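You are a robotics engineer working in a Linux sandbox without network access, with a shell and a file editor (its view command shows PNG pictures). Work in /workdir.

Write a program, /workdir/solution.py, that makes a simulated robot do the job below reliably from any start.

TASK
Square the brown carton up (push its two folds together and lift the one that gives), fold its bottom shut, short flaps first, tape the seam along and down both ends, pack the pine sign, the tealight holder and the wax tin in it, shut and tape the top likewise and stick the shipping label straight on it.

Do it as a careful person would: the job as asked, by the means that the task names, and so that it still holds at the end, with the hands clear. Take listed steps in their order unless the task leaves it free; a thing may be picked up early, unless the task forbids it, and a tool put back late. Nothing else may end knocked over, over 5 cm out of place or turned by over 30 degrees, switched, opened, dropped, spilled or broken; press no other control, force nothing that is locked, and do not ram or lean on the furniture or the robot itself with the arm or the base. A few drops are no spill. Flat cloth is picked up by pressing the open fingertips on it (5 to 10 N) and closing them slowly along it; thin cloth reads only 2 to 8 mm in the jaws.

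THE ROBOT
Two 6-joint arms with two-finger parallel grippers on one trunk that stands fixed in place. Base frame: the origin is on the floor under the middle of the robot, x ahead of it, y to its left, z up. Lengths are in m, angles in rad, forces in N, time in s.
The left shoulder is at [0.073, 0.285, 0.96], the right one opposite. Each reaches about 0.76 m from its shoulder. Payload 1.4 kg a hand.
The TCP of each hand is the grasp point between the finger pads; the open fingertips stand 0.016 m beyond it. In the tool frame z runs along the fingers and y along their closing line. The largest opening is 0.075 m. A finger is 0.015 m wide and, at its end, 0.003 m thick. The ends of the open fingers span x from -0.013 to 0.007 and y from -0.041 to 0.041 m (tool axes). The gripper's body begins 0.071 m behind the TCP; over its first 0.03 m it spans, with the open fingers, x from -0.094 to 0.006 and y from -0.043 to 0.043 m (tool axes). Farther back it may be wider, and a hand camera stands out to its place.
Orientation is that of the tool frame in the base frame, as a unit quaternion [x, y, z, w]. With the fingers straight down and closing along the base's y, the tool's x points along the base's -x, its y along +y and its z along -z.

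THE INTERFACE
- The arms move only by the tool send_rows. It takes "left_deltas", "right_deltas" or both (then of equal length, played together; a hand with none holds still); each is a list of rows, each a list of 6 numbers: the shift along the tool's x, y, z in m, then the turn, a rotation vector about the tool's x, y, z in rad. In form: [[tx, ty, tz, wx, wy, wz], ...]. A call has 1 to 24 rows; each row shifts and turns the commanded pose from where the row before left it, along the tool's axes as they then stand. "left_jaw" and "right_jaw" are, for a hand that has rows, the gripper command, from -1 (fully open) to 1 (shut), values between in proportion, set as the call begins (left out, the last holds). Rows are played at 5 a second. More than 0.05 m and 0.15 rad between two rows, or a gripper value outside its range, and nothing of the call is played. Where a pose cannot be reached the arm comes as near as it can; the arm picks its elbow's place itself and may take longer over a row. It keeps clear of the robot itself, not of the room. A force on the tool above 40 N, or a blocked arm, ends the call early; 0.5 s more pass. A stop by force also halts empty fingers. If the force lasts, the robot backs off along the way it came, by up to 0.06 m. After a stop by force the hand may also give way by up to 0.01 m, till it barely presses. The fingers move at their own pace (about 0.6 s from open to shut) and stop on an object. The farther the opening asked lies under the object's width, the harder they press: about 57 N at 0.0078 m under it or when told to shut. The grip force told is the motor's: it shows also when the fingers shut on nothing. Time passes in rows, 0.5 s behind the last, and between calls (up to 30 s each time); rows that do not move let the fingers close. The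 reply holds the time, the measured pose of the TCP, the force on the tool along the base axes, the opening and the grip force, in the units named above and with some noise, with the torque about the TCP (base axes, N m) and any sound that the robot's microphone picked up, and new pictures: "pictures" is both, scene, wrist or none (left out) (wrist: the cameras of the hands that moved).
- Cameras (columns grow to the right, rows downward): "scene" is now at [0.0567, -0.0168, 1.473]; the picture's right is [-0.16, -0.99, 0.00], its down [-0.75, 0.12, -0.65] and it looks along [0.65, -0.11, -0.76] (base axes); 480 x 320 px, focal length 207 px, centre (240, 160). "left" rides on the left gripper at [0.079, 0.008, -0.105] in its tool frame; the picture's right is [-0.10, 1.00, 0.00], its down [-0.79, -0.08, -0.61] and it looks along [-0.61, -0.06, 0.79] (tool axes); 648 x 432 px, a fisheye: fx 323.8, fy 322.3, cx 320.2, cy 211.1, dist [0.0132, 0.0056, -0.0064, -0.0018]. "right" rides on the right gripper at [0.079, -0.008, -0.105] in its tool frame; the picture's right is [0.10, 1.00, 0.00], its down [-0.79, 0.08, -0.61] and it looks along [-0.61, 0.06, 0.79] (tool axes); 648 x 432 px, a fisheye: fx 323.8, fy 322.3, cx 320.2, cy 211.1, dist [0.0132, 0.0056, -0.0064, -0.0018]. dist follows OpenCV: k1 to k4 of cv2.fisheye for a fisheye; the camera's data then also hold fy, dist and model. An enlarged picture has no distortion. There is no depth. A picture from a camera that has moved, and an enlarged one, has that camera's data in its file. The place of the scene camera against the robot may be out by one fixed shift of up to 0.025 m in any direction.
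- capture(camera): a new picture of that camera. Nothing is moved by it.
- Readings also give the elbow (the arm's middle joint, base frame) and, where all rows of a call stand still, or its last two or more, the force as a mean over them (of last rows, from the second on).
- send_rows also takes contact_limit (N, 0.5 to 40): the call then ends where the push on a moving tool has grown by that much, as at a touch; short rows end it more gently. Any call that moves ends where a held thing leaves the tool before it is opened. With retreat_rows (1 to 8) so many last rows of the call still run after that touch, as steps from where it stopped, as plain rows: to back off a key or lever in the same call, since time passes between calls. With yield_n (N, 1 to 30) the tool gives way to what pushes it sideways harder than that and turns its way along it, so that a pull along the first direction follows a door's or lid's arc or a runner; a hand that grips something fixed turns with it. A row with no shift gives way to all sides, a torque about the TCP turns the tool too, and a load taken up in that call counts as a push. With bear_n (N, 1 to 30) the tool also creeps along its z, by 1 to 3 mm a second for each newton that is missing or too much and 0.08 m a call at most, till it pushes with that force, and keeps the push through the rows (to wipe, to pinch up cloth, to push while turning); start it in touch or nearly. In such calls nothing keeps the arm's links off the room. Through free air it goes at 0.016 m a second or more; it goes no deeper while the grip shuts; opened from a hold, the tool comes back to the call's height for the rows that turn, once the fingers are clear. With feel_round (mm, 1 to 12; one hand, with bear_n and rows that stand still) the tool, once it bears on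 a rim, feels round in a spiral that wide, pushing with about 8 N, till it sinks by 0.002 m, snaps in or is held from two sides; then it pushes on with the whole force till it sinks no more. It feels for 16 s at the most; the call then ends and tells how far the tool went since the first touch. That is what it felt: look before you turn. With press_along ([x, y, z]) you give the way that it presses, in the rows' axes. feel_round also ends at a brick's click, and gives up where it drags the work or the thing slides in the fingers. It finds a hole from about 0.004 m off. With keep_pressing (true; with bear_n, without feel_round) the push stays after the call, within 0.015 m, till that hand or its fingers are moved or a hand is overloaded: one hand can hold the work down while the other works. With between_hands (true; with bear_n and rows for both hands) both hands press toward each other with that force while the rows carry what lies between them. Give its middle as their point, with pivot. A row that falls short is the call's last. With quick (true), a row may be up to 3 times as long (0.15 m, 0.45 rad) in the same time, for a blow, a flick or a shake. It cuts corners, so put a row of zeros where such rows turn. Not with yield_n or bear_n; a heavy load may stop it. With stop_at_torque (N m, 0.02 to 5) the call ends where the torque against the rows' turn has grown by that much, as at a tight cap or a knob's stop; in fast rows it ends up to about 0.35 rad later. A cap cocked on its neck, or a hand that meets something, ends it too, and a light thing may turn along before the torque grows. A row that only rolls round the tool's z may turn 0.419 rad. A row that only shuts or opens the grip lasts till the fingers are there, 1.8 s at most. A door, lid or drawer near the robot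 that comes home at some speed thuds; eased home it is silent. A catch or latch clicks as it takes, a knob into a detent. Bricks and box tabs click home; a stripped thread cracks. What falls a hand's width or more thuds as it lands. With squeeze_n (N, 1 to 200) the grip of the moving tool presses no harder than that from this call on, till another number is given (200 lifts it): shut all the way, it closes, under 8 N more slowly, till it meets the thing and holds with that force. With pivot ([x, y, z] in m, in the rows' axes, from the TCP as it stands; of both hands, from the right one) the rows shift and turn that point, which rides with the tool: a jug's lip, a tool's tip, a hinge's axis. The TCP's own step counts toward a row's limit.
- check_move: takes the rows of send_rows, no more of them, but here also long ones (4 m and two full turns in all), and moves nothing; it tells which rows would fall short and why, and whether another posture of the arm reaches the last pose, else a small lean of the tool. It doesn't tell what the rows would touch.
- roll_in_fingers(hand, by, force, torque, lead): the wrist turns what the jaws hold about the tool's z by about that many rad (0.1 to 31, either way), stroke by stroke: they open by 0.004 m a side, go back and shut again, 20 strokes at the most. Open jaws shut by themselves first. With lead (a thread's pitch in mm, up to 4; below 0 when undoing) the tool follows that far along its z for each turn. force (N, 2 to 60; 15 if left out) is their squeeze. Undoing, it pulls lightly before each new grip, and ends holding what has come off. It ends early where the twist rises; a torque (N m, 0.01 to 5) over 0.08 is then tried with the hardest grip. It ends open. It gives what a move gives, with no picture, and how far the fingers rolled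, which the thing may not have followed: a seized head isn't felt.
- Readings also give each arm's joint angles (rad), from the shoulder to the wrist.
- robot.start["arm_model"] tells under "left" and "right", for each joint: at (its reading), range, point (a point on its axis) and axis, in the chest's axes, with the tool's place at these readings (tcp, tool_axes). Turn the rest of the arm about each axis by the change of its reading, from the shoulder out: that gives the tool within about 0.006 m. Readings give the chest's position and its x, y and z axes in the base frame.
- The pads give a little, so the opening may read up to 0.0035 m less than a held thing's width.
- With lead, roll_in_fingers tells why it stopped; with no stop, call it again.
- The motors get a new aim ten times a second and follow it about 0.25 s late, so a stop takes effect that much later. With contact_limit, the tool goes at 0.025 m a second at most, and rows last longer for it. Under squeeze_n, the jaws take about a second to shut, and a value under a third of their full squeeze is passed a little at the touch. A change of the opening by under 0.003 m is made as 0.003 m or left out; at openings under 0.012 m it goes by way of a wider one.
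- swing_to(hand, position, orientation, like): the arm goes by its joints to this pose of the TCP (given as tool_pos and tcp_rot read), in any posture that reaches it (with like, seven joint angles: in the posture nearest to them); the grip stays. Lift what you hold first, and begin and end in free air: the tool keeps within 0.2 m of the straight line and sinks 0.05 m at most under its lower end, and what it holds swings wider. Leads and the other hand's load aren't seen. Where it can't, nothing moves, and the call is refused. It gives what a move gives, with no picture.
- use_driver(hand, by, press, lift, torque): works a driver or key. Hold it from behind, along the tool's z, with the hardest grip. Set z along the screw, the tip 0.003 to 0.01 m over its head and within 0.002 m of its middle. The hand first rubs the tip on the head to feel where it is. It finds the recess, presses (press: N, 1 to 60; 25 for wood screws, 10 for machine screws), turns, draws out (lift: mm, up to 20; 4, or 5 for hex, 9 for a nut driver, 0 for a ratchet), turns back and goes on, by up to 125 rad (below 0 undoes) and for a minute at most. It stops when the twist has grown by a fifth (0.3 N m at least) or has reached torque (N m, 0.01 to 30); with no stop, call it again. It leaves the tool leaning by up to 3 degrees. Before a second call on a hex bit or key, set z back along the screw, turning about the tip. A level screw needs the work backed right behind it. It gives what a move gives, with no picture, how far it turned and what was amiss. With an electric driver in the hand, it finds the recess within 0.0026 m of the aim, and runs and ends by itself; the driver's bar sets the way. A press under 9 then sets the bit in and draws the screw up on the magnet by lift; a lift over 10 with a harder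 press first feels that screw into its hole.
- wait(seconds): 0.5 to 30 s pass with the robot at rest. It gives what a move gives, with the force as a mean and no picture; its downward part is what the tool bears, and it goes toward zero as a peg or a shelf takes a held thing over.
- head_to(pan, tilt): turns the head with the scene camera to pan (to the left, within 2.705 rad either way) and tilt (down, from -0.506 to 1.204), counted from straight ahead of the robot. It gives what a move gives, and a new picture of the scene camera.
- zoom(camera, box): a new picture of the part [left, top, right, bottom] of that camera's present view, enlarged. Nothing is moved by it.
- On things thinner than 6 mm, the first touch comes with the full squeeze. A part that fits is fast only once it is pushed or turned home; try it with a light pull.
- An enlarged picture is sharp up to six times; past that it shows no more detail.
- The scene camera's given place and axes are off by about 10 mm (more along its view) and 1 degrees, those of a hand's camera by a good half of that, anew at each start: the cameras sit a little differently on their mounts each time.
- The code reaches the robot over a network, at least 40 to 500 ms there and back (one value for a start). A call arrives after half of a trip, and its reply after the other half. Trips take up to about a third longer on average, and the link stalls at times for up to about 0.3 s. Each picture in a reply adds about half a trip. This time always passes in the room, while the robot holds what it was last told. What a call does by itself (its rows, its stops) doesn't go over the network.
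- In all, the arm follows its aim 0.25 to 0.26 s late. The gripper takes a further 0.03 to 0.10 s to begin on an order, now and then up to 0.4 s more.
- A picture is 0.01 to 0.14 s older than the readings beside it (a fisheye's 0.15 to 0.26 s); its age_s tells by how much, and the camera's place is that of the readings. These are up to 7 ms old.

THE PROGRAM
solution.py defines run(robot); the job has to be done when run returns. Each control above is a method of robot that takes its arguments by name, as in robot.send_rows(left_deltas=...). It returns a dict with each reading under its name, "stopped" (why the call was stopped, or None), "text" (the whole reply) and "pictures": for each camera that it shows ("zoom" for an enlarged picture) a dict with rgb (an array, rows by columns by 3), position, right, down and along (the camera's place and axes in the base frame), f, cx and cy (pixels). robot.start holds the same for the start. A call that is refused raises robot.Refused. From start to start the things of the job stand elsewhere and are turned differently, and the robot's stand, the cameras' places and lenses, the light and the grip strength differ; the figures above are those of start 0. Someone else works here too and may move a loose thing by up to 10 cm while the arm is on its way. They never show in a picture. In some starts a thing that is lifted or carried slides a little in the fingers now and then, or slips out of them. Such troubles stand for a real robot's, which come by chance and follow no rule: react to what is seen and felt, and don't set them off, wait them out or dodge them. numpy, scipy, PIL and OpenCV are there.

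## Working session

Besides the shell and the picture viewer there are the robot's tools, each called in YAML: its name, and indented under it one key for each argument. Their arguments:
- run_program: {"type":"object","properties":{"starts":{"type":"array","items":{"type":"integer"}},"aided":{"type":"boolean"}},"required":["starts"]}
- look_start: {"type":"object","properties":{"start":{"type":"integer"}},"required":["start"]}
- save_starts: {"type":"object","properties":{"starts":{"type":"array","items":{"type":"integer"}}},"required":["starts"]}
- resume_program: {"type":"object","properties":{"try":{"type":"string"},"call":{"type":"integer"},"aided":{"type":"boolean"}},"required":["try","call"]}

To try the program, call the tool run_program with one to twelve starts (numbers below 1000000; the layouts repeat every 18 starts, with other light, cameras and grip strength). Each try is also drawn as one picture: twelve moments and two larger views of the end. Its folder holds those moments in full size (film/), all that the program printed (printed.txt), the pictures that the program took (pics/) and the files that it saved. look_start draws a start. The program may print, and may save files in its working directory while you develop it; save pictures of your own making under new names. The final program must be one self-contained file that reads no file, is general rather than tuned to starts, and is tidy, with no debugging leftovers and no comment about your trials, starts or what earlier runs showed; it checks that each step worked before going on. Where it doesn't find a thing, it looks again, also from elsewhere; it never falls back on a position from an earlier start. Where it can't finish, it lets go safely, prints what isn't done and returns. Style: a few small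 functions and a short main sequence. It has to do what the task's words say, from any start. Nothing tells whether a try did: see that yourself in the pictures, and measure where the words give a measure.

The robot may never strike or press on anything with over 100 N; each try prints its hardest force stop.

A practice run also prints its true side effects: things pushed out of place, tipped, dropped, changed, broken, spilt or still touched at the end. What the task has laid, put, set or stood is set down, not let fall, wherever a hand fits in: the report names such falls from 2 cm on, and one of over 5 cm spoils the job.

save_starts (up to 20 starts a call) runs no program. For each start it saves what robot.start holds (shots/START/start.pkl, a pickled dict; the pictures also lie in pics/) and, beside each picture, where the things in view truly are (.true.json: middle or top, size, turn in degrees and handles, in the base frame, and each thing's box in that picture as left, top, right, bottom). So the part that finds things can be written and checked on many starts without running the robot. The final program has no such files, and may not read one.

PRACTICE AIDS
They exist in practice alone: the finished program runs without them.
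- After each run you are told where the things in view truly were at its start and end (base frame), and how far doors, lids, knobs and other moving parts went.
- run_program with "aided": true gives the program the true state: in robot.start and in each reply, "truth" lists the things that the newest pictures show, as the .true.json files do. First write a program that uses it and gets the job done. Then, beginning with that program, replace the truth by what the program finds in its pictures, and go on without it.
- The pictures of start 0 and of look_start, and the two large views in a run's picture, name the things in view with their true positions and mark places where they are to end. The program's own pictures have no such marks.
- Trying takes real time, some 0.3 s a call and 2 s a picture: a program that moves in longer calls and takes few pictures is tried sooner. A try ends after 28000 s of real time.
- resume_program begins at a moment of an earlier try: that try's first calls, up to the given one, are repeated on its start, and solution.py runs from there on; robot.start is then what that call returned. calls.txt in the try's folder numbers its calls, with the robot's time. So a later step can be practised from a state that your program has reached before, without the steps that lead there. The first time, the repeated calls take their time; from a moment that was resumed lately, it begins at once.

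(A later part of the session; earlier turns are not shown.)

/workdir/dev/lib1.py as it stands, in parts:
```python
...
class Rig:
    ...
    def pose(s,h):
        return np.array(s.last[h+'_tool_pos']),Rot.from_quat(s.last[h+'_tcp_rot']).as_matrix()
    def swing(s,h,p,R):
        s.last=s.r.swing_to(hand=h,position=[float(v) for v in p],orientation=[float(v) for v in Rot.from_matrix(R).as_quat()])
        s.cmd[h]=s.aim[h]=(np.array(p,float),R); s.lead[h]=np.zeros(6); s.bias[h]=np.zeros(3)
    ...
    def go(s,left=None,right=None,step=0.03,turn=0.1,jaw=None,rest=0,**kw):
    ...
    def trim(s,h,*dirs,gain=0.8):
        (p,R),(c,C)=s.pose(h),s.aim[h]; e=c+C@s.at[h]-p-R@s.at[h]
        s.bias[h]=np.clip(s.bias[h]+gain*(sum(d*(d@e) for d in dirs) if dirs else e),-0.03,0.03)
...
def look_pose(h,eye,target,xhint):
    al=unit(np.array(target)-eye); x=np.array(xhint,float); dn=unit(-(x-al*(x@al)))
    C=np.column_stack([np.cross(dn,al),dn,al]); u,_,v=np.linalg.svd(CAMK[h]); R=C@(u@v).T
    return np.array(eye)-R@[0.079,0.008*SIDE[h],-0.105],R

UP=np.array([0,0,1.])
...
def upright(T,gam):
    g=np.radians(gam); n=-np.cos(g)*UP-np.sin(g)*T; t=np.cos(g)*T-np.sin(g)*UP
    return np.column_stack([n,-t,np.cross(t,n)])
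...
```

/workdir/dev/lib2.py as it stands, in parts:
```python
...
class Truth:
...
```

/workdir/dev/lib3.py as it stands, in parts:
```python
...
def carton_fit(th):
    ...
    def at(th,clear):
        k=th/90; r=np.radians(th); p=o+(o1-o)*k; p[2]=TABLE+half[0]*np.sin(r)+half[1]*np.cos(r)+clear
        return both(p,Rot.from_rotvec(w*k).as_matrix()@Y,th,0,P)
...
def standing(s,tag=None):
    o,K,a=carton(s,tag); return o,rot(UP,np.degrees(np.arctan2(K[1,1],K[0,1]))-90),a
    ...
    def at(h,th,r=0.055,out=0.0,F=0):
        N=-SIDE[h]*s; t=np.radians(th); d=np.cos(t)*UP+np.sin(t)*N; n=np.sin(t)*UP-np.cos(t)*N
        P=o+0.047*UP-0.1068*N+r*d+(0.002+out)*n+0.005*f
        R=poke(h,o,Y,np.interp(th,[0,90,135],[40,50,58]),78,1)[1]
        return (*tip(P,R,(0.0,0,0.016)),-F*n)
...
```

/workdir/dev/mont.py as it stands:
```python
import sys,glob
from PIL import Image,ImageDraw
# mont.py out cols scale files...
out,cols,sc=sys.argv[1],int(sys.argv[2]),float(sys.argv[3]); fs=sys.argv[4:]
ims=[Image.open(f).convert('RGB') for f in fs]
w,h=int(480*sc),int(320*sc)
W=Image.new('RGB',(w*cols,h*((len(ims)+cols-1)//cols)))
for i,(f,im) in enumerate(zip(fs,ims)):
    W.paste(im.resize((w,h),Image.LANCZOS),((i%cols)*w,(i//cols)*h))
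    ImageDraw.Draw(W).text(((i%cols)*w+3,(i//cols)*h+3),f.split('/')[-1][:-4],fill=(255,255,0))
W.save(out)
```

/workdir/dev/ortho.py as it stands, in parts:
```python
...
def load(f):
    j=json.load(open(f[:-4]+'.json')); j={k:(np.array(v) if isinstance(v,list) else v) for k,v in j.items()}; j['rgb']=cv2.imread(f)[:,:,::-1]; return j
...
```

```bash
cd /workdir; cat dev/lib2.py dev/lib3.py; echo ------; cat dev/e26.py; cat dev/mk.sh dev/p.sh dev/last.sh
```

```text
TABLE=0.740
class Truth:
    def __init__(s,robot,pan=0.0,tilt=1.0):
        s.r=robot; s.pic=robot.head_to(pan=pan,tilt=tilt)['pictures']['scene']
    def look(s,tag=None,pt=(0.41,0.0,0.84),half=85):
        r=zoom(s.r,'scene',s.pic,pt,half); s.th={t['name']:t for t in r['truth']}
        if tag is not None: tell(r,tag)
        return s.th
    def lying(s,tag=None):
        th=s.look(tag); t=th['brown carton inside']; Y=rot(UP,t['yaw']+90)
        a=[th[n]['now'] for n in ('brown carton left wall','brown carton right wall') if n in th]
        return np.array([*t['top'][:2],TABLE])+Y[:,0]*0.045,Y,(a[0] if a else 180-th['brown carton back wall']['now'])
def fold_at(c,Y,a,r=0.15,o=0.0):
    a=np.radians(a); s=Y[:,1]
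    return c-0.105*s+r*(-np.cos(a)*s+np.sin(a)*UP)+o*(-np.sin(a)*s-np.cos(a)*UP)+0.0035*UP
def ease(g,see):
    c,Y,a=see.lying('start'); f,s=Y[:,0],Y[:,1]
    RL=Y@rot([1,0,0],-5)@rot([0,1,0],-14)@rot(UP,-90)@DOWN; RR=Y@rot([1,0,0],30)@DOWN
    E=c+0.035*s-0.1255*f; C=c-0.255*s-0.035*f
    L=lambda d,z=0: tip(E+d*f+z*UP,RL)
    Q=lambda d,z=0: tip(C-d*s+z*UP,RR)
    g.swing('left',*L(-0.015,0.08)); g.swing('right',*Q(0.012,0.1))
    g.go(left=L(-0.012,0.02),right=Q(0.012,0.02),jaw=1,rest=2)
    g.go(left=L(-0.012,-0.005),right=Q(0.012,-0.005),step=0.004,rest=1); g.show('left'); g.show('right')
    E[2]=g.end('left')[2]; C[2]=g.end('right')[2]
    g.go(left=[L(-0.012,0.007),L(0.008,0.007),L(0.008,0.007)],step=0.004,rest=1); g.show('left')
    g.go(left=[L(0.008,-0.002),(*L(0.008,0.0035),-15*UP)],step=0.003,rest=2); g.show('left')
    c,_,_=see.lying('pinned'); E=g.end('left'); c=c-0.035*f
    def pair(a,P,N=15):
        q=fold_at(c,Y,a,0.15,0.006); u=unit(E-q)
        return dict(left=(*L(0),-N*UP-0.5*P*(u-u[2]*UP)),right=(*tip(q,RR),P*u))
    g.go(right=Q(-0.004,-0.002),step=0.004)
    for a,P in ((4,4),(12,9),(22,10),(32,10)):
        g.go(**pair(a,P),step=0.006,rest=2); see.lying(a); g.show('left'); g.show('right')
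    g.r.wait(seconds=5); see.lying('held')
    for a,P in ((22,5),(10,2)): g.go(**pair(a,P),step=0.008)
    g.go(left=[L(0),L(-0.02,0.06)],right=[Q(0.012,0.02),Q(0.012,0.04)],step=0.015,rest=1); see.lying('let go')
def square(g,see,shift):
    c,Y,a=see.lying(); f,s=Y[:,0],Y[:,1]
    RR=Y@rot([1,0,0],30)@DOWN
    L=lambda c,lean,d=0.003,z=0: tip(c+(0.105+d)*s+z*UP,Y@rot([1,0,0],-lean)@DOWN)
    Q=lambda c,a,r=0.15,o=0.006: tip(fold_at(c,Y,a,r,o),RR)
    C=c-0.255*s
    g.go(left=[L(c,0,0.015,0.06),L(c,0,0.015,0.02)],right=[tip(C-0.012*s+0.04*UP,RR),tip(C-0.012*s+0.02*UP,RR)],step=0.015,rest=1)
    g.go(left=[L(c,0,0.015,-0.004),L(c,0,-0.002,-0.004)],right=[tip(C-0.012*s+0.006*UP,RR),Q(c,a,0.145)],step=0.004,rest=1); see.lying('touch')
    for a,F,k,lean in ((15,10,0,0),(30,10,0.15,0),(50,6,0.45,3),(70,4,0.8,20),(90,2,1,38)):
        c1=c-k*shift*s
        g.go(left=(*L(c1,lean,z=-0.004),-F*s),right=(*Q(c1,a,0.15 if a<60 else 0.14),F*s),step=0.008,rest=2); a1=see.lying(a)[2]; g.show('left'); g.show('right')
        if a>20 and a1<10: return
    for top in (90,105,120):
        g.go(left=(*L(c1,top-62,z=-0.004),-s),right=(*Q(c1,top,0.14),s),step=0.008,rest=3); see.lying(top)
        g.go(right=Q(c1,top-40,0.14),step=0.01,rest=3); see.lying('back')
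    g.r.wait(seconds=10); see.lying('later')
    g.go(left=L(c1,45,0.04,0.05),right=Q(c1,80,0.14,0.04)); see.lying('clear')
from scipy.optimize import least_squares
def carton_fit(th):
    def model(x):
        K=Rot.from_rotvec(x[3:6]).as_matrix(); H,L,W=K.T; a=x[6]; d=-np.cos(a)*L+np.sin(a)*W; n=np.sin(a)*L+np.cos(a)*W; o=x[:3]
        side={'front':(o-0.075*d-0.00175*W,L,0.051),'back':(o+0.075*d+0.00175*W,-L,0.051),'left':(o+0.105*L+0.00175*n,d,0.047),'right':(o-0.105*L-0.00175*n,-d,0.047)}
        r=[]
        for k,(p,ax,h) in side.items():
            t=th.get('brown carton %s wall'%k)
            if t: r+=[*(p-t['centre']),*(0.1*(H+t['axis'])),0.1*(a-np.radians(180-t['now'] if k=='back' else t['now']))]
            for e,sg in (('bottom',1),('top',-1)):
                t=th.get('brown carton %s %s flap'%(k,e))
                if t: r+=[*(p-sg*h*H-t['pivot']),*(0.1*(sg*ax-t['axis']))]
        return r+[1e-5*(a-np.pi/2)]
    best=None
    for b in (0,1.57,-1.57,3.0):
        s=least_squares(model,[0.4,0,0.82,0,b,0,1.4])
        if best is None or s.cost<best.cost: best=s
        if best.cost<2e-5: break
    x=best.x
    if best.cost>5e-5: print('poor truth fit',best.cost)
    return x[:3],Rot.from_rotvec(x[3:6]).as_matrix(),np.degrees(x[6])
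def carton(s,tag=None,pt=(0.41,-0.02,0.86),half=90):
    r=zoom(s.r,'scene',s.pic,pt,half); s.th=th={t['name']:t for t in r['truth']}
    o,K,a=carton_fit(th)
    if tag is not None:
        fl=' '.join(sorted('%s=%.0f'%(''.join(w[0] for w in n.split()[2:4]),t['now']) for n,t in th.items() if n.endswith('flap') and abs(t['now'])>2))
        print('   TRUE',tag,'o',o.round(3),'H',K[:,0].round(2),'L',K[:,1].round(2),'a %.1f'%a,fl)
    return o,K,a
def lying(s,tag=None):
    o,K,a=carton(s,tag); Y=rot(UP,np.degrees(np.arctan2(K[1,0],K[0,0])))
    c=o+0.075*np.cos(np.radians(a))*Y[:,1]; c[2]=TABLE
    return c,Y,a
Truth.carton=carton; Truth.lying=lying
def poke(h,o,Y,tau,psi,flip=1,out=0.0):
    f,s=Y[:,0],Y[:,1]; N=-SIDE[h]*s; e=np.cos(np.radians(psi))*f-np.sin(np.radians(psi))*UP
    z=np.cos(np.radians(tau))*N+np.sin(np.radians(tau))*e
    return tip(o-(0.1085+out)*N,frame(z,flip*(np.cos(np.radians(tau))*e-np.sin(np.radians(tau))*N)),(-0.011 if flip>0 else 0.005,0,0.015))
def tip_over(g,see,o,Y,o1,Y1,half,fork,psi,sign=1,P=12,off=(0,0.03),piv=(18,45,-1),fk=(18,-1)):
    pivot='left' if fork=='right' else 'right'
    def both(o,Y,th,out=0,F=0):
        q=o+Y@rot([0,1,0],sign*th)@[off[0],0,off[1]]
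        return {h:(*(poke(h,q,Y,fk[0],psi+sign*th,fk[1],out) if h==fork else poke(h,q,Y,*piv,out)),-SIDE[h]*F*Y[:,1]+(0.4*UP if F else 0)) for h in SIDE}
    def way(*ps): return {h:[p[h] for p in ps] for h in SIDE}
    a=both(o+0.06*UP,Y,0,0.04)
    g.travel(**a)
    g.go(**way(both(o,Y,0,0.02)),jaw={fork:-0.5,pivot:1},rest=1)
    g.go(**way(both(o,Y,0,-0.004)),step=0.006,rest=1)
    g.go(**way(both(o,Y,0,0,P)),step=0.006,rest=2); see.carton('squeezed'); g.show('left'); g.show('right')
    w=Rot.from_matrix(Y1@Y.T).as_rotvec()
    def at(th,clear):
        k=th/90; r=np.radians(th); p=o+(o1-o)*k; p[2]=TABLE+half[0]*np.sin(r)+half[1]*np.cos(r)+clear
        return both(p,Rot.from_rotvec(w*k).as_matrix()@Y,th,0,P)
    g.go(**way(at(0,0.025)),step=0.01,rest=1); z=see.carton('lifted')[0][2]
    if z<o[2]+0.008: return
    g.go(**way(*[at(t,0.025) for t in (15,30,45)]),step=0.012,turn=0.08,rest=1); see.carton('45')
    g.go(**way(*[at(t,0.025) for t in (60,75,90)]),step=0.012,turn=0.08,rest=1); see.carton('90'); g.show('left'); g.show('right')
    g.go(**way(at(90,-0.004)),step=0.005,rest=1); see.carton('down')
    p=np.array([*o1[:2],TABLE+half[0]])
    g.go(**way(both(p,Y1,90,0.0),both(p,Y1,90,0.025)),step=0.008,rest=1); see.carton('let go')
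def travel(g,jaw=None,**goals):
    qs={h:(joints(h,*g.aim[h])[0],joints(h,*p[:2])[0]) for h,p in goals.items()}
    n=max(2,int(np.ceil(max(np.abs(b-a).max() for a,b in qs.values())/0.12)))
    return g.go(**{h:[tool_pose(h,a+(b-a)*i/n) for i in range(1,n+1)] for h,(a,b) in qs.items()},step=0.045,turn=0.14,jaw=jaw,rest=1)
Rig.travel=travel
def standing(s,tag=None):
    o,K,a=carton(s,tag); return o,rot(UP,np.degrees(np.arctan2(K[1,1],K[0,1]))-90),a
Truth.standing=standing
def short_flaps(g,see,o,Y,top=135):
    f,s=Y[:,0],Y[:,1]
    def at(h,th,r=0.055,out=0.0,F=0):
        N=-SIDE[h]*s; t=np.radians(th); d=np.cos(t)*UP+np.sin(t)*N; n=np.sin(t)*UP-np.cos(t)*N
        P=o+0.047*UP-0.1068*N+r*d+(0.002+out)*n+0.005*f
        R=poke(h,o,Y,np.interp(th,[0,90,135],[40,50,58]),78,1)[1]
        return (*tip(P,R,(0.0,0,0.016)),-F*n)
    both=lambda *a,**k: {h:at(h,*a,**k) for h in SIDE}
    way=lambda *ps: {h:[p[h] for p in ps] for h in SIDE}
    g.travel(**both(0,0.06,0.03),jaw=1)
    g.go(**both(0,out=0.0),step=0.008,rest=1); see.carton('touch')
    for ths in ((15,30),(45,60),(75,90)):
        g.go(**way(*[both(t,F=min(3,t/15)) for t in ths]),step=0.008,rest=1); see.carton(ths[-1]); g.show('left'); g.show('right')
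    g.go(**way(*[both(t) for t in (75,60,45,30)]),step=0.012,rest=1); see.carton('back')
    g.go(**way(*[both(t,F=3) for t in (45,60,75,90,105,120,top)]),step=0.01,rest=2); see.carton(top); g.show('left'); g.show('right')
    g.go(**way(*[both(t) for t in (120,105,90,75)],both(45,0.06,0.03)),step=0.012,rest=1); see.carton('back')
def long_flaps(g,see,o,Y,F=5):
    f,s=Y[:,0],Y[:,1]
    def at(h,th,r=0.058,out=0.0,F=0,z=0):
        N=SIDE[h]*f; t=np.radians(th); d=np.cos(t)*UP+np.sin(t)*N; n=np.sin(t)*UP-np.cos(t)*N
        P=o+(0.051+z)*UP-0.0768*N+r*d+(0.002+out+0.006*np.cos(t)**4)*n+SIDE[h]*s*np.interp(th,[50,90],[0,0.02])
        R=poke(h,o,Y,42,75 if h=='left' else 85,1)[1]
        return (*tip(P,R,(0.0,0,0.016)),-F*n)
    both=lambda *a,**k: {h:at(h,*a,**k) for h in SIDE}
    way=lambda *ps: {h:[p[h] for p in ps] for h in SIDE}
    g.go(**{h:(g.aim[h][0]+0.05*UP,g.aim[h][1]) for h in SIDE})
    g.go(**both(0,out=0.015,z=0.045),jaw=1)
    g.go(**way(both(0,out=0.015),both(0)),step=0.008,rest=1); see.carton('touch')
    for ths in ((15,30),(45,60),(75,90)):
        g.go(**way(*[both(t,F=min(F,t/8)) for t in ths]),step=0.008,rest=1); see.carton(ths[-1]); g.show('left'); g.show('right')
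    g.go(**both(90,F=10),step=0.008,rest=1); see.carton('hard'); g.show('left'); g.show('right')
    g.go(**way(*[both(t) for t in (75,60,45,30,15)],both(0,out=0.015)),step=0.012,rest=1); see.carton('back')
def long_flaps(g,see,o,Y):
    f,s=Y[:,0],Y[:,1]
    def at(h,th,r=0.062,out=0.0,F=0,z=0):
        N=SIDE[h]*f; t=np.radians(th); d=np.cos(t)*UP+np.sin(t)*N; n=np.sin(t)*UP-np.cos(t)*N
        P=o+(0.051+z)*UP-0.0768*N+r*d+(0.002+out+0.012*np.cos(t)**2)*n+SIDE[h]*s*np.interp(th,[20,60],[-0.012,0.025])
        R=poke(h,o,Y,42,90,1)[1]
        return (*tip(P,R,(0.0,0,0.016)),-F*n)
    both=lambda *a,**k: {h:at(h,*a,**k) for h in SIDE}
    way=lambda *ps: {h:[p[h] for p in ps] for h in SIDE}
    g.go(**{h:(g.aim[h][0]+0.05*UP,g.aim[h][1]) for h in SIDE})
    g.go(**both(0,out=0.015,z=0.045),jaw=1)
    g.go(**way(both(0,out=0.015),both(0)),step=0.008,rest=1); see.carton('touch')
    for t,F in ((15,5),(30,7),(45,7),(60,7),(75,7),(90,9)):
        g.go(**both(t,F=F),step=0.008,rest=1); see.carton(t); g.show('left'); g.show('right')
        if min(see.th['brown carton %s bottom flap'%k]['now'] for k in ('front','back'))<t-35: raise SystemExit
def hold_pose(o,Y,h,ds,df,F,z=0.0,tau=45):
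    R=poke(h,o,Y,tau,90,1)[1]
    return (*tip(o+(0.053+z)*UP+ds*Y[:,1]+df*Y[:,0],R,(0.003,0,0.016)),-F*UP)
def fetch(g,see):
    def gun():
        t=see.look(None,[0.42,0.25,0.82],70)['red tape gun']; G=rot(UP,t['yaw']); return np.array(t['centre'])+G@[0.1415,-0.0505,0],G
    G=np.eye(3); o=np.array([0.434,0.267,0.784])+[0.1415,-0.0505,0]
    nat=lambda o,G,h=0: gun_tcp(o+h*UP,G,75,False,0.215)
    rev=lambda o,G,h=0: gun_tcp(o+h*UP,G,75,True,0.195)
    g.travel(left=nat(o,G,0.15),jaw=-0.5)
    g.go(left=[nat(o,G,0.05),nat(o,G)],step=0.02,rest=2)
    g.go(left=nat(o,G),jaw=1,rest=5); g.show('left')
    g.go(left=nat(o,G,0.04),step=0.01)
    roll=o+G@[-0.1105,0.058,0]; G2=rot(UP,-78); o2=roll+[-0.1,0.04,0]-G2@[-0.1105,0.058,0]
    G1=rot(UP,-20); o1=roll+[-0.08,0.0,0]-G1@[-0.1105,0.058,0]
    g.go(left=[nat(o1,G1,0.04),nat(o2,G2,0.04)],step=0.02,rest=2)
    g.go(left=nat(o2,G2,-0.003),step=0.006,rest=2)
    g.go(left=nat(o2,G2),jaw=-0.5,rest=4); g.go(left=nat(o2,G2,0.13))
    g.travel(left=rev(o2,G2,0.13)); o,G=o2,G2
    g.go(left=rev(o,G),step=0.015,rest=2)
    g.go(left=rev(o,G),jaw=1,rest=5); g.show('left')
    p,R=gun_tcp(np.zeros(3),np.eye(3),75,True,0.195)
    g.at['left']=R.T@(-p); g.load['left']=(4.5,R.T@(np.array([-0.125,0.045,0])-p))
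    g.go(left=rev(o,G,0.2),step=0.02,rest=1)
    U=gun_tcp(np.array([0.40,0.2,0.97]),upright(heading(78),10),75,True,0.195)
    print(joints('left',*U))
    g.travel(left=U); g.go(left=U,rest=3); g.show('left')
    t=see.look(None,[0.4,0.15,0.98],110)['red tape gun']; p,R=g.pose('left'); o,G=gun_true(t,upright(heading(78),10))
    print('grip',(G.T@(p-o)).round(4).tolist(),(G.T@R).round(4).tolist())
def long_flaps(g,see,o,Y):
    f,s=Y[:,0],Y[:,1]
    def at(h,th,F=0,r=0.062,out=0.0,z=0,ds=0.0,psi=90):
        N=SIDE[h]*f; t=np.radians(th); d=np.cos(t)*UP+np.sin(t)*N; n=np.sin(t)*UP-np.cos(t)*N
        P=o+(0.051+z)*UP-0.0768*N+r*d+(0.002+out+(0.012 if h=='right' else 0.004)*np.cos(t)**2)*n+ds*s
        return (*tip(P,poke(h,o,Y,42,psi,1)[1],(0.0,0,0.016)),-F*n)
    L=lambda F=0,**k: at('left',0,F,r=0.035,psi=50,**k)
    Q=lambda th,F=0,**k: at('right',th,F,ds=np.interp(th,[30,90],[0.015,-0.045]),**k)
    g.go(**{h:(g.aim[h][0]+0.05*UP,g.aim[h][1]) for h in SIDE})
    g.go(left=L(out=0.02,z=0.07),right=Q(0,out=0.012,z=0.03),jaw=1)
    g.go(left=[L(out=0.015),L()],right=[Q(0,out=0.015),Q(0)],step=0.008,rest=1); see.carton('touch')
    g.trim('left',UP,s); g.trim('right',UP,s); g.show('left'); g.show('right')
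    along=lambda h,t: np.cos(np.radians(t))*UP+np.sin(np.radians(t))*SIDE[h]*f
    for t,F in ((15,5),(30,8),(45,9),(60,9),(75,8),(90,10)):
        g.go(left=L(F*np.cos(np.radians(t))),right=Q(t,F),step=0.008,rest=1); see.carton(t); g.show('right'); g.trim('right',along('right',t))
        if see.th['brown carton back bottom flap']['now']<t-30: raise SystemExit
    g.go(left=[L(out=0.005),at('left',0,psi=60)],right=[Q(90,16),Q(90,16)],step=0.01); g.trim('left',UP,s)
    for t,F in ((15,5),(30,8),(45,9),(60,9),(75,8),(90,10)):
        g.go(left=at('left',t,F,psi=60+t/3,ds=np.interp(t,[30,75],[-0.005,0.015])),step=0.008,rest=1); see.carton(t); g.show('left'); g.trim('left',along('left',t))
        if see.th['brown carton front bottom flap']['now']<t-30: raise SystemExit
def long_flaps(g,see,o,Y):
    f,s=Y[:,0],Y[:,1]
    def at(h,th,F=0,r=0.062,out=0.0,z=0,ds=0.0,psi=90):
        N=SIDE[h]*f; t=np.radians(th); d=np.cos(t)*UP+np.sin(t)*N; n=np.sin(t)*UP-np.cos(t)*N
        P=o+(0.051+z)*UP-0.0768*N+r*d+(0.002+out+0.004*np.cos(t)**2)*n+ds*s
        return (*tip(P,poke(h,o,Y,42,psi,1)[1],(0.0,0,0.016)),-F*n)
    def pinch(th,back=0.0,F=(0,0,0)):
        T=rot(s,-th); R=T@poke('right',o,Y,42,90,1)[1]
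        return o+0.051*UP+0.0768*f-0.045*s+T@(0.058*UP)-back*R[:,2],R,np.array(F)
    L=lambda th,F=0,**k: at('left',th,F,psi=55+th/3,ds=np.interp(th,[30,75],[0.0,0.02]),**k)
    g.go(**{h:(g.aim[h][0]+0.05*UP,g.aim[h][1]) for h in SIDE})
    g.go(left=L(0,out=0.025,z=0.04),right=pinch(0,0.055),jaw={'left':1,'right':-0.3},rest=1); g.trim('right'); g.trim('left')
    g.go(left=L(0,out=0.02),right=pinch(0),step=0.012,rest=1); g.show('right')
    g.go(right=pinch(0),jaw=1,rest=4); see.carton('pinched'); g.show('right')
    for t in (15,30,45):
        g.go(right=pinch(t,F=-5*UP),step=0.008,rest=1); see.carton(t); g.show('right')
    g.go(right=pinch(25,F=-4*UP),left=L(0),step=0.008,rest=1); see.carton('back'); g.trim('left',UP,s)
    along=lambda h,t: np.cos(np.radians(t))*UP+np.sin(np.radians(t))*SIDE[h]*f
    for t,F in ((15,5),(30,8),(45,7),(60,6),(75,5),(90,8)):
        g.go(left=L(t,F),right=pinch(25,F=-4*UP-F*np.cos(np.radians(t))*f),step=0.008,rest=1); see.carton(t); g.show('left'); g.show('right'); g.trim('left',along('left',t))
        if see.th['brown carton front bottom flap']['now']<t-30: raise SystemExit
    g.go(right=pinch(55,F=-2*UP),step=0.01,rest=1); see.carton('far 55')
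    g.go(right=pinch(40),step=0.01); g.go(right=pinch(35),jaw=-0.2,rest=2); g.go(right=pinch(30,0.06),step=0.015,rest=1); see.carton('let go')
    Q=lambda th,F=0,**k: at('right',th,F,ds=-0.04,psi=80,**k)
    g.go(right=[Q(25,out=0.02,r=0.085),Q(25,out=0.012)],jaw=1,step=0.015)
    for t,F in ((45,2),(60,3),(75,4),(90,8)):
        g.go(right=Q(t,F),step=0.008,rest=1); see.carton(t); g.show('right'); g.trim('right',along('right',t))
    if see.th['brown carton back bottom flap']['now']<80: raise SystemExit
------
def run(robot):
    g=Rig(robot); see=Truth(robot)
    grip=[np.array([-0.208, 0.027, -0.0012]),Rot.from_matrix([[0.9703, 0.0142, 0.2416], [0.0174, -0.9998, -0.0108], [0.2414, 0.0147, -0.9703]]).as_matrix()]
    g.at['left']=grip[1].T@(-grip[0]); g.load['left']=(4.5,grip[1].T@(np.array([-0.125,0.045,0])-grip[0]))
    g.swing('left',*g.pose('left'))
    o,Y,a=see.standing('start'); T=Y[:,1]; top=o+0.053*UP
    def U(ds,dz,gam,F=(0,0)):
        G=upright(T,gam); return top+ds*T+dz*UP+G@grip[0],G@grip[1],F[0]*T+F[1]*UP
    def look(tag):
        p,R=g.pose('left'); ro=p+R@g.at['left']-top
        th=see.look(None,top+0.02*UP,70); K=carton_fit(th)
        print(tag,'roller s %.3f z %.3f f %.3f'%(ro@T,ro[2],ro@Y[:,0]),'F',np.round(g.last['left_force']),'carton',K[0].round(3),K[1][:,1].round(2),[round(t['now']) for n,t in th.items() if 'bottom' in n and ('front' in n or 'back' in n)])
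    g.go(left=U(0.03,0.05,25),rest=2); g.trim('left'); g.go(left=U(0.0,0.025,25),step=0.01,rest=2); g.trim('left')
    g.go(left=[U(0,0.008,25),U(0,0.012,25,(0,-6))],step=0.005,rest=1)
    g.go(left=U(0.06,0.012,25,(0,-6)),step=0.01,rest=1); look('tack')
    g.go(left=[U(0.06,0.012,25),U(0.06,0.05,25)],step=0.01,rest=1); look('up 4')
    g.go(left=U(0.06,0.08,25),step=0.01,rest=1); look('up 7')
    g.go(left=U(0.08,0.11,25),step=0.01,rest=1); look('up 10')
    p,R=g.pose('right'); g.go(right=[(p+0.05*UP,R),(p+0.08*UP-0.1*T,R)],step=0.012,rest=2); look('right off')
    g.swing('right',*look_pose('right',top+[0.05,-0.36,0.06],top-0.1*T-0.04*UP,[1,0,0]))
    g.go(left=[U(-0.14,0.06,0),U(-0.14,-0.05,0)],step=0.02,rest=2); g.trim('left'); g.go(left=U(-0.135,-0.05,0),rest=2); look('beside')
    g.go(left=U(-0.115,-0.05,0),step=0.004,rest=1); look('touch'); robot.capture(camera='right')
    for k in (1,2,3):
        g.go(left=U(-0.115+0.006*k,-0.05+0.015*k,0),step=0.004,rest=0); look('climb'); robot.capture(camera='right')
    g.go(left=U(-0.13,0.03,0),step=0.01,rest=1); look('off'); robot.capture(camera='right')
cd /workdir; cat dev/lib0.py dev/lib1.py dev/lib2.py $(ls dev/lib3.py 2>/dev/null) dev/$1.py > solution.py; python3 -m py_compile solution.py
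cd /workdir; cat $(ls -d runs/* | tail -1)/printed.txt | cut -c1-${1:-220}
# usage: last.sh cols scale [glob]
cd /workdir; d=$(ls -d runs/* | tail -1); echo $d; python3 dev/mont.py pics/a.png ${1:-4} ${2:-0.8} $d/pics/${3:-*zoom.png}
```

```bash
cd /workdir; sed -i "s/look_pose('right',top+\[0.05,-0.36,0.06\],top-0.1\*T-0.04\*UP,\[1,0,0\])/look_pose('right',top+[-0.08,-0.38,0.0],top-0.1*T-0.04*UP,[0,0,-1])/" dev/e26.py; grep look_pose dev/e26.py; sh dev/mk.sh e26; ls; ls start0/pics; ls runs | tail -8; ls pics | head -50
```

```text
    g.swing('right',*look_pose('right',top+[-0.08,-0.38,0.0],top-0.1*T-0.04*UP,[0,0,-1]))
__pycache__
dev
pics
runs
shots
solution.py
start0
tab.py
000_left.json
000_left.png
000_right.json
000_right.png
000_scene.json
000_scene.png
050_start1
051_start1
052_start1
053_start1
054_start1
055_start1
056_start1
057_start1
a.png
all_scene.png
b.png
```

resume_program:
  try: "054_start1"
  call: 264
  aided: true

```text
start 1: the program ran to its end; ended at 412 s after 35 calls; force stops 0; side effects: tape gun is still touched; picture: runs/058_start1/film.png
truly, at the start (base frame, m): pine sign middle [0.591, -0.479, 0.764], turned -143.0 degrees; brown carton inside top [0.385, 0.045, 0.818], turned -90.0 degrees; tealight holder middle [0.481, -0.409, 0.775], turned -149.0 degrees; wax tin middle [0.562, -0.354, 0.769], turned -145.0 degrees; shipping label middle [0.505, 0.407, 0.83], turned -90.0 degrees; brown carton left bottom flap middle [0.345, 0.075, 0.748], turned to 0.0 degrees (shut 90.0, open 0.0); brown carton front bottom flap middle [0.341, 0.045, 0.742], turned to 0.0 degrees (shut 90.0, open 0.0); brown carton left wall middle [0.43, 0.075, 0.748], turned to 2.0 degrees (shut 90.0, open 0.0); red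 tape gun middle [0.434, 0.267, 0.784], turned 0.0 degrees; brown carton left top flap middle [0.515, 0.075, 0.748], turned to 0.0 degrees (shut 90.0, open 0.0); brown carton back bottom flap middle [0.341, -0.105, 0.751], turned to 0.0 degrees (shut 90.0, open 0.0); brown carton front top flap middle [0.519, 0.045, 0.742], turned to 0.0 degrees (shut 90.0, open 0.0); brown carton back wall middle [0.43, -0.105, 0.751], turned to 178.0 degrees (shut 90.0, open 0.0); brown carton right bottom flap middle [0.345, -0.135, 0.744], turned to -0.0 degrees (shut 90.0, open 0.0); black work board middle [0.44, 0.335, 0.747], turned -90.0 degrees; brown carton right wall middle [0.43, -0.135, 0.744], turned to 2.0 degrees (shut 90.0, open 0.0)
truly, at the end (base frame, m): brown carton middle [0.306, -0.024, 0.866], turned -109.0 degrees; pine sign middle [0.591, -0.479, 0.764], turned -143.0 degrees; tealight holder middle [0.481, -0.409, 0.775], turned -149.0 degrees; wax tin middle [0.562, -0.354, 0.769], turned -145.0 degrees; shipping label middle [0.505, 0.407, 0.83], turned -90.0 degrees; red tape gun middle [0.364, -0.155, 1.071], turned 26.0 degrees; brown carton right wall middle [0.343, -0.153, 0.866], turned to 87.4 degrees (shut 90.0, open 0.0); brown carton right bottom flap middle [0.357, -0.117, 0.908], turned to 97.2 degrees (shut 90.0, open 0.0); brown carton right top flap middle [0.343, -0.153, 0.782], turned to -0.0 degrees (shut 90.0, open 0.0); brown carton back bottom flap middle [0.413, -0.067, 0.917], turned to 90.5 degrees (shut 90.0, open 0.0); brown carton back wall middle [0.449, -0.08, 0.866], turned to 92.6 degrees (shut 90.0, open 0.0); brown carton front bottom flap middle [0.342, -0.036, 0.917], turned to 90.3 degrees (shut 90.0, open 0.0);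 brown carton back top flap middle [0.449, -0.08, 0.778], turned to 0.2 degrees (shut 90.0, open 0.0); brown carton front top flap middle [0.307, -0.024, 0.778], turned to 1.1 degrees (shut 90.0, open 0.0); brown carton left bottom flap middle [0.399, 0.014, 0.911], turned to 94.0 degrees (shut 90.0, open 0.0); red work board middle [0.551, -0.422, 0.747], turned -145.0 degrees
truly, parts that move: brown carton left bottom flap turns from 90 (shut) to 0 (open) degrees: 0 at the start, 0 to 94 on the way, 94 at the end; brown carton front bottom flap turns from 90 (shut) to 0 (open) degrees: 0 at the start, 0 to 90.4 on the way, 90.3 at the end; brown carton left wall turns from 90 (shut) to 0 (open) degrees: 2 at the start, 2 to 2 on the way, 2 at the end; brown carton left top flap turns from 90 (shut) to 0 (open) degrees: 0 at the start, 0 to 0 on the way, 0 at the end; brown carton back bottom flap turns from 90 (shut) to 0 (open) degrees: 0 at the start, 0 to 90.5 on the way, 90.5 at the end; brown carton front top flap turns from 90 (shut) to 0 (open) degrees: 0 at the start, -0.1 to 4.3 on the way, 1.1 at the end; brown carton back wall turns from 90 (shut) to 0 (open) degrees: 178 at the start, 92.6 to 178 on the way, 92.6 at the end; brown carton right bottom flap turns from 90 (shut) to 0 (open) degrees: -0 at the start, -0 to 97.2 on the way, 97.2 at the end
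   TRUE start o [ 0.393 -0.001  0.867] H [ 0.    0.01 -1.  ] L [0.11 0.99 0.01] a 87.5 bb=90 fb=90 ft=4 lb=94 rb=97
TEXT ['heard: rip']
TEXT ['heard: rip']
tack roller s 0.056 z 0.013 f 0.001 F [ 5. -6.  6.] carton [ 0.393 -0.001  0.866] [ 0.11  0.99 -0.  ] [90, 90]
up 4 roller s 0.059 z 0.048 f 0.000 F [ -5.   2. -11.] carton [ 0.393 -0.001  0.866] [ 0.11  0.99 -0.  ] [90, 90]
up 7 roller s 0.059 z 0.079 f 0.002 F [ -6.   2. -11.] carton [ 0.393 -0.001  0.866] [ 0.11  0.99 -0.  ] [90, 90]
TEXT ['heard: snap']
up 10 roller s 0.080 z 0.108 f 0.003 F [ -5.   1. -12.] carton [ 0.393 -0.001  0.866] [ 0.11  0.99 -0.  ] [90, 90]
right off roller s 0.079 z 0.109 f 0.003 F [ -5.   1. -12.] carton [ 0.377 -0.052  0.866] [ 0.33  0.95 -0.  ] [90, 90]
OUT OF REACH left [ 0.38 -0.17  1.19] [-1.2  0.9  0.2  1.   1.1 -0.5] -0.11
beside roller s -0.152 z 0.010 f 0.024 F [ 2. -4. 13.] carton [ 0.379 -0.052  0.866] [ 0.33  0.94 -0.  ] [90, 90]
touch roller s -0.152 z 0.011 f 0.025 F [ 2. -7. 11.] carton [ 0.379 -0.052  0.866] [ 0.33  0.95 -0.  ] [90, 90]
climb roller s -0.150 z 0.012 f 0.021 F [1. 0. 2.] carton [ 0.378 -0.052  0.866] [ 0.33  0.95 -0.  ] [90, 90]
climb roller s -0.139 z 0.012 f 0.013 F [-0.  0.  0.] carton [ 0.378 -0.052  0.866] [ 0.33  0.95 -0.  ] [90, 90]
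climb roller s -0.124 z 0.011 f 0.006 F [ 0. -1. -2.] carton [ 0.378 -0.052  0.866] [ 0.33  0.95 -0.  ] [90, 90]
off roller s -0.123 z 0.009 f -0.014 F [ -2.  14. -11.] carton [ 0.378 -0.052  0.866] [ 0.33  0.95 -0.  ] [90, 90]
```

View /workdir/runs/058_start1/film.png

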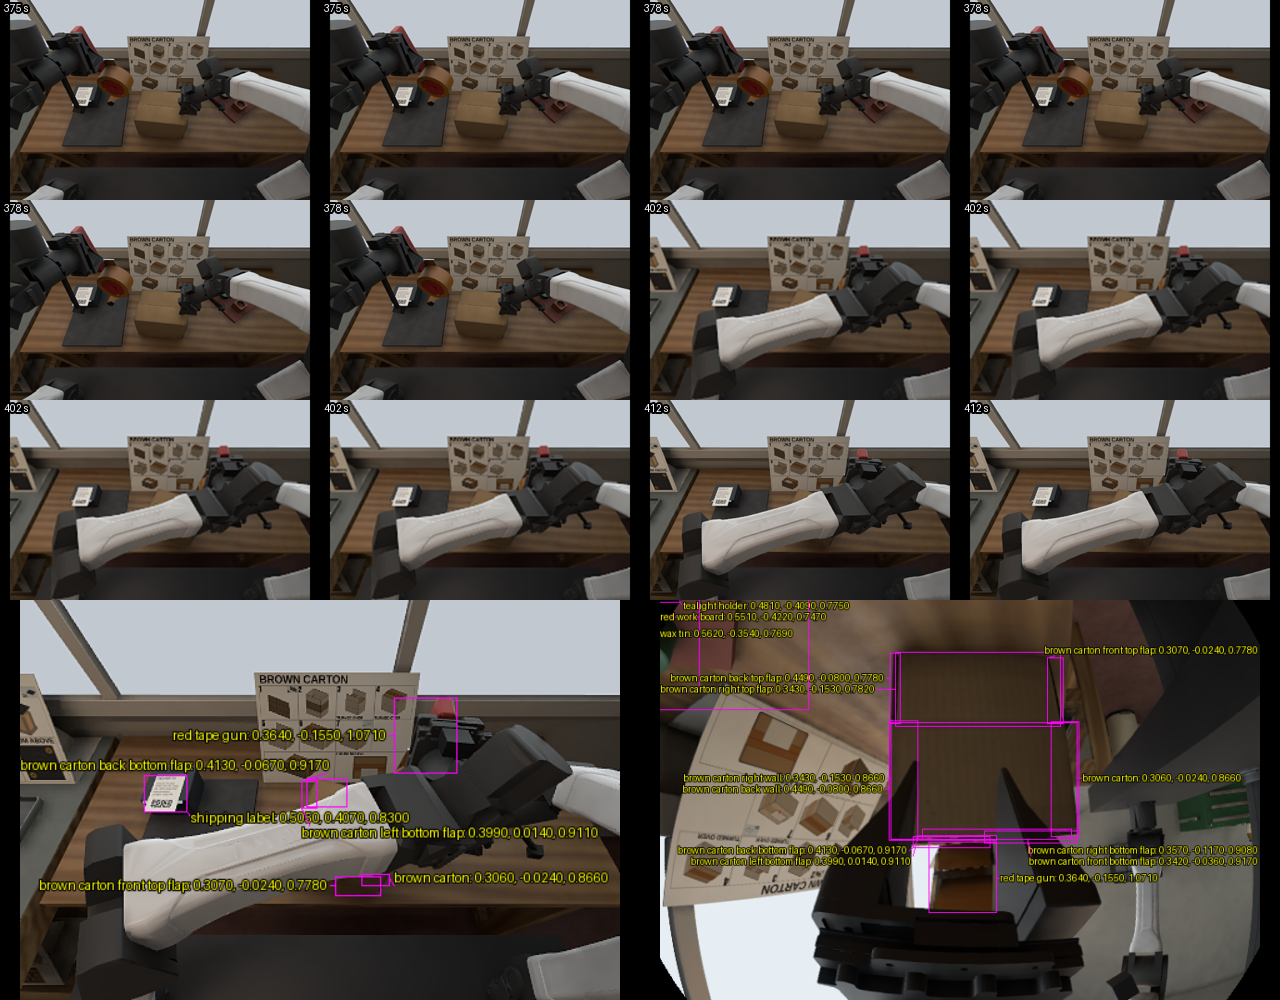

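```bash
cd /workdir; sh dev/last.sh 4 0.7; ls runs/058_start1/pics | tail -20; cat tab.py | head -30
```

```text
runs/058_start1
338_zoom.json
338_zoom.png
339_right.json
339_right.png
341_zoom.json
341_zoom.png
342_right.json
342_right.png
344_zoom.json
344_zoom.png
345_right.json
345_right.png
347_zoom.json
347_zoom.png
348_right.json
348_right.png
350_zoom.json
350_zoom.png
351_right.json
351_right.png
import json,pickle,numpy as np
names=['brown carton inside','brown carton left wall','brown carton back wall','red tape gun','shipping label','red work board','pine sign','tealight holder','wax tin']
allth={}
for i in range(18):
    th={}
    for c in ['scene','left','right']:
        for t in json.load(open(f'shots/{i}/pics/000_{c}.true.json'))['things']:
            th[t['name']]=t
    allth[i]=th
for n in names:
    print(n)
    for i in range(18):
        t=allth[i].get(n)
        if t: print('  ',i,{k:v for k,v in t.items() if k not in('name','box','moves','shut_open')})
print(sorted({n for i in allth for n in allth[i]}))
for i in range(18):
    s=pickle.load(open(f'shots/{i}/start.pkl','rb'))
    print(i,s['left_tool_pos'],s['right_tool_pos'],s['chest position'],s['head pan, tilt'],s['pictures']['scene']['position'],s['pictures']['scene']['f'],s['pictures']['left']['f'], s['arm_model']['left']['point'][0])
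```

```bash
cd /workdir; grep -n "" runs/058_start1/calls.txt | tail -40 | cut -c1-110 | head -24
```

```text
260:260 366.0 s send_rows
261:261 368.0 s send_rows
262:262 370.7 s send_rows
263:263 375.2 s send_rows
264:264 376.6 s send_rows
265:265 377.6 s head_to
266:266 378.4 s swing_to
267:267 378.5 s zoom
268:268 380.3 s send_rows
269:269 382.1 s send_rows
270:270 384.2 s send_rows
271:271 386.2 s send_rows
272:272 386.2 s zoom
273:273 388.5 s send_rows
274:274 388.6 s zoom
275:275 390.0 s send_rows
276:276 390.0 s zoom
277:277 391.6 s send_rows
278:278 391.7 s zoom
279:279 395.5 s send_rows
280:280 395.5 s zoom
281:281 396.6 s swing_to
282:282 402.0 s send_rows
283:283 403.1 s send_rows
```

```bash
cd /workdir; cat > dev/e27.py <<'EOF'
def run(robot):
    g=Rig(robot); see=Truth(robot)
    grip=[np.array([-0.208, 0.027, -0.0012]),Rot.from_matrix([[0.9703, 0.0142, 0.2416], [0.0174, -0.9998, -0.0108], [0.2414, 0.0147, -0.9703]]).as_matrix()]
    g.at['left']=grip[1].T@(-grip[0]); g.load['left']=(4.5,grip[1].T@(np.array([-0.125,0.045,0])-grip[0]))
    g.swing('left',*g.pose('left'))
    p,R=g.pose('right'); g.swing('right',p+0.04*UP,R)
    o,Y,a=see.standing('start'); T=Y[:,1]; top=o+0.053*UP
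    def U(ds,dz,gam,F=(0,0)):
        G=upright(T,gam); return top+ds*T+dz*UP+G@grip[0],G@grip[1],F[0]*T+F[1]*UP
    def look(tag):
        p,R=g.pose('left'); ro=p+R@g.at['left']-top
        th=see.look(None,top+0.02*UP,70); K=carton_fit(th)
        print(tag,'roller s %.3f z %.3f f %.3f'%(ro@T,ro[2],ro@Y[:,0]),'F',np.round(g.last['left_force']),'carton',K[0].round(3),K[1][:,1].round(2),[round(t['now']) for n,t in th.items() if 'bottom' in n and ('front' in n or 'back' in n)])
    g.swing('right',*look_pose('right',top+[-0.08,-0.38,0.0],top-0.1*T-0.04*UP,[0,0,-1]))
    g.go(left=[U(-0.14,0.03,5),U(-0.14,-0.04,5)],step=0.02,rest=2); g.trim('left'); g.go(left=U(-0.135,-0.045,5),rest=2); look('beside')
    g.go(left=U(-0.115,-0.045,5),step=0.004,rest=1); look('touch'); robot.capture(camera='right')
    for k in (1,2,3):
        g.go(left=U(-0.115+0.008*k,-0.045+0.012*k,5),step=0.004,rest=0); look('climb'); robot.capture(camera='right')
    g.go(left=U(-0.13,0.01,5),step=0.01,rest=1); look('off'); robot.capture(camera='right')
EOF
sh dev/mk.sh e27
```

```text
(no output)
```

resume_program:
  try: "058_start1"
  call: 278
  aided: true

```text
start 1: the program ran to its end; ended at 410 s after 23 calls; force stops 0; side effects: tape gun is still touched; picture: runs/059_start1/film.png
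truly, at the start (base frame, m): pine sign middle [0.591, -0.479, 0.764], turned -143.0 degrees; brown carton inside top [0.385, 0.045, 0.818], turned -90.0 degrees; tealight holder middle [0.481, -0.409, 0.775], turned -149.0 degrees; wax tin middle [0.562, -0.354, 0.769], turned -145.0 degrees; shipping label middle [0.505, 0.407, 0.83], turned -90.0 degrees; brown carton left bottom flap middle [0.345, 0.075, 0.748], turned to 0.0 degrees (shut 90.0, open 0.0); brown carton front bottom flap middle [0.341, 0.045, 0.742], turned to 0.0 degrees (shut 90.0, open 0.0); brown carton left wall middle [0.43, 0.075, 0.748], turned to 2.0 degrees (shut 90.0, open 0.0); red tape gun middle [0.434, 0.267, 0.784], turned 0.0 degrees; brown carton left top flap middle [0.515, 0.075, 0.748], turned to 0.0 degrees (shut 90.0, open 0.0); brown carton back bottom flap middle [0.341, -0.105, 0.751], turned to 0.0 degrees (shut 90.0, open 0.0); brown carton front top flap middle [0.519, 0.045, 0.742], turned to 0.0 degrees (shut 90.0, open 0.0); brown carton back wall middle [0.43, -0.105, 0.751], turned to 178.0 degrees (shut 90.0, open 0.0); brown carton right bottom flap middle [0.345, -0.135, 0.744], turned to -0.0 degrees (shut 90.0, open 0.0); black work board middle [0.44, 0.335, 0.747], turned -90.0 degrees; brown carton right wall middle [0.43, -0.135, 0.744], turned to 2.0 degrees (shut 90.0, open 0.0)
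truly, at the end (base frame, m): brown carton middle [0.32, 0.049, 0.866], turned -96.0 degrees; pine sign middle [0.591, -0.479, 0.764], turned -143.0 degrees; tealight holder middle [0.481, -0.409, 0.775], turned -149.0 degrees; wax tin middle [0.562, -0.354, 0.769], turned -145.0 degrees; shipping label middle [0.505, 0.407, 0.83], turned -90.0 degrees; red tape gun middle [0.376, -0.155, 1.086], turned -63.0 degrees; brown carton right wall middle [0.385, -0.068, 0.866], turned to 87.4 degrees (shut 90.0, open 0.0); brown carton right top flap middle [0.385, -0.068, 0.782], turned to -0.0 degrees (shut 90.0, open 0.0); brown carton right bottom flap middle [0.391, -0.031, 0.909], turned to 97.0 degrees (shut 90.0, open 0.0); brown carton back bottom flap middle [0.434, 0.031, 0.917], turned to 90.4 degrees (shut 90.0, open 0.0); brown carton front bottom flap middle [0.358, 0.045, 0.917], turned to 90.3 degrees (shut 90.0, open 0.0); red work board middle [0.551, -0.422, 0.747], turned -145.0 degrees; brown carton back wall middle [0.472, 0.027, 0.866], turned to 92.6 degrees (shut 90.0, open 0.0); brown carton left bottom flap middle [0.401, 0.107, 0.911], turned to 94.0 degrees (shut 90.0, open 0.0); brown carton front top flap middle [0.321, 0.049, 0.778], turned to 1.3 degrees (shut 90.0, open 0.0); brown carton back top flap middle [0.472, 0.027, 0.778], turned to 0.4 degrees (shut 90.0, open 0.0)
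truly, parts that move: brown carton left bottom flap turns from 90 (shut) to 0 (open) degrees: 0 at the start, 0 to 94 on the way, 94 at the end; brown carton front bottom flap turns from 90 (shut) to 0 (open) degrees: 0 at the start, 0 to 90.4 on the way, 90.3 at the end; brown carton left wall turns from 90 (shut) to 0 (open) degrees: 2 at the start, 2 to 87.4 on the way, 87.4 at the end; brown carton left top flap turns from 90 (shut) to 0 (open) degrees: 0 at the start, 0 to 0 on the way, 0 at the end; brown carton back bottom flap turns from 90 (shut) to 0 (open) degrees: 0 at the start, 0 to 90.5 on the way, 90.4 at the end; brown carton front top flap turns from 90 (shut) to 0 (open) degrees: 0 at the start, 0 to 4.3 on the way, 1.3 at the end; brown carton back wall turns from 90 (shut) to 0 (open) degrees: 178 at the start, 92.6 to 178 on the way, 92.6 at the end; brown carton right bottom flap turns from 90 (shut) to 0 (open) degrees: -0 at the start, -0 to 97.2 on the way, 97 at the end
   TRUE start o [ 0.39  -0.006  0.866] H [-0. -0. -1.] L [ 0.13  0.99 -0.  ] a 87.5 bb=90 fb=90 lb=94 rb=97
beside roller s -0.134 z -0.047 f 0.002 F [  3. -14.   0.] carton [0.392 0.001 0.866] [ 0.11  0.99 -0.  ] [90, 90]
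touch roller s -0.120 z -0.046 f 0.000 F [  3. -13.  -1.] carton [0.393 0.013 0.866] [ 0.1  1.  -0. ] [90, 90]
climb roller s -0.109 z -0.038 f -0.001 F [ 0. -2. -9.] carton [0.394 0.024 0.866] [ 0.1  1.  -0. ] [90, 90]
climb roller s -0.104 z -0.024 f 0.001 F [  0.  -1. -10.] carton [0.395 0.029 0.866] [ 0.09  1.   -0.  ] [90, 90]
climb roller s -0.095 z -0.013 f 0.002 F [ 0. -1. -8.] carton [0.396 0.037 0.866] [ 0.1  1.  -0. ] [90, 90]
off roller s -0.128 z 0.024 f 0.002 F [ -2.  13. -12.] carton [0.396 0.038 0.866] [ 0.1  1.  -0. ] [90, 90]
```

```bash
cd /workdir; cat dev/lay.py | head -60; python3 dev/lay.py 2>&1 | head -40
```

```text
import json,numpy as np
for i in range(18):
    th={}
    for c in ('scene','left','right'):
        for t in json.load(open(f'shots/{i}/pics/000_{c}.true.json'))['things']: th.setdefault(t['name'],t)
    t=th['brown carton inside']; a=np.radians(t['yaw']+90); f=np.array([np.cos(a),np.sin(a)]); s=np.array([-f[1],f[0]])
    c=np.array(t['top'][:2])+0.045*f
    g=lambda n:(np.round(th[n]['centre'][:2],2).tolist(),int(th[n]['yaw'])) if n in th else None
    print(i,'c',c.round(2),int(t['yaw']+90),'Ay %.2f Cy %.2f'%((c+.105*s)[1],(c-.255*s)[1]),'blk',g('black work board'),'gun',g('red tape gun'),'lab',g('shipping label'),'red',g('red work board'))
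0 c [ 0.43 -0.09] -3 Ay 0.01 Cy -0.35 blk None gun ([0.56, 0.21], 3) lab ([0.63, 0.35], -87) red ([0.51, -0.48], -96)
1 c [0.43 0.04] 0 Ay 0.15 Cy -0.21 blk ([0.44, 0.34], -90) gun ([0.43, 0.27], 0) lab ([0.5, 0.41], -90) red None
2 c [ 0.43 -0.12] 8 Ay -0.02 Cy -0.37 blk ([0.49, 0.27], -91) gun ([0.48, 0.2], -1) lab ([0.56, 0.34], -91) red ([0.46, -0.5], 92)
3 c [0.39 0.06] -6 Ay 0.17 Cy -0.19 blk None gun ([0.49, 0.36], -3) lab ([0.57, 0.5], -93) red ([0.46, -0.36], -70)
4 c [ 0.5  -0.12] -4 Ay -0.02 Cy -0.38 blk ([0.52, 0.27], -95) gun ([0.5, 0.21], -5) lab ([0.59, 0.34], -95) red ([0.48, -0.55], -35)
5 c [0.45 0.06] -14 Ay 0.16 Cy -0.19 blk None gun ([0.51, 0.3], 5) lab ([0.57, 0.44], -85) red ([0.45, -0.4], 82)
6 c [0.51 0.01] -17 Ay 0.12 Cy -0.23 blk ([0.58, 0.38], -87) gun ([0.58, 0.31], 3) lab ([0.65, 0.45], -87) red ([0.5, -0.45], -170)
7 c [ 0.45 -0.02] 4 Ay 0.08 Cy -0.28 blk ([0.49, 0.26], -93) gun ([0.48, 0.2], -3) lab ([0.56, 0.33], -93) red ([0.5, -0.5], 173)
8 c [0.36 0.09] 2 Ay 0.20 Cy -0.16 blk None gun ([0.41, 0.33], 0) lab ([0.48, 0.47], -90) red ([0.48, -0.37], 30)
9 c [ 0.38 -0.01] 2 Ay 0.10 Cy -0.26 blk None gun ([0.5, 0.25], 1) lab ([0.57, 0.39], -89) red ([0.43, -0.42], 14)
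10 c [0.4  0.18] -6 Ay 0.29 Cy -0.07 blk ([0.42, 0.48], -93) gun ([0.41, 0.41], -3) lab ([0.49, 0.55], -93) red None
11 c [0.4  0.02] -7 Ay 0.13 Cy -0.23 blk ([0.48, 0.35], -86) gun ([0.48, 0.28], 4) lab ([0.54, 0.43], -86) red ([0.42, -0.34], -96)
12 c [ 0.43 -0.04] 4 Ay 0.06 Cy -0.30 blk None gun ([0.47, 0.26], -10) lab ([0.56, 0.39], -100) red ([0.5, -0.48], 82)
13 c [0.45 0.01] 10 Ay 0.11 Cy -0.24 blk None gun ([0.55, 0.24], -2) lab ([0.63, 0.38], -92) red None
14 c [ 0.33 -0.  ] 0 Ay 0.10 Cy -0.26 blk None gun ([0.33, 0.22], 0) lab ([0.4, 0.36], -90) red ([0.32, -0.46], 55)
15 c [ 0.3  -0.01] -2 Ay 0.09 Cy -0.27 blk None gun ([0.35, 0.2], 1) lab ([0.42, 0.34], -89) red None
16 c [0.29 0.09] 13 Ay 0.19 Cy -0.16 blk ([0.38, 0.37], -85) gun ([0.38, 0.3], 5) lab ([0.44, 0.45], -85) red None
17 c [0.34 0.01] 11 Ay 0.12 Cy -0.24 blk None gun ([0.39, 0.23], -1) lab ([0.46, 0.36], -91) red ([0.42, -0.44], -93)
```

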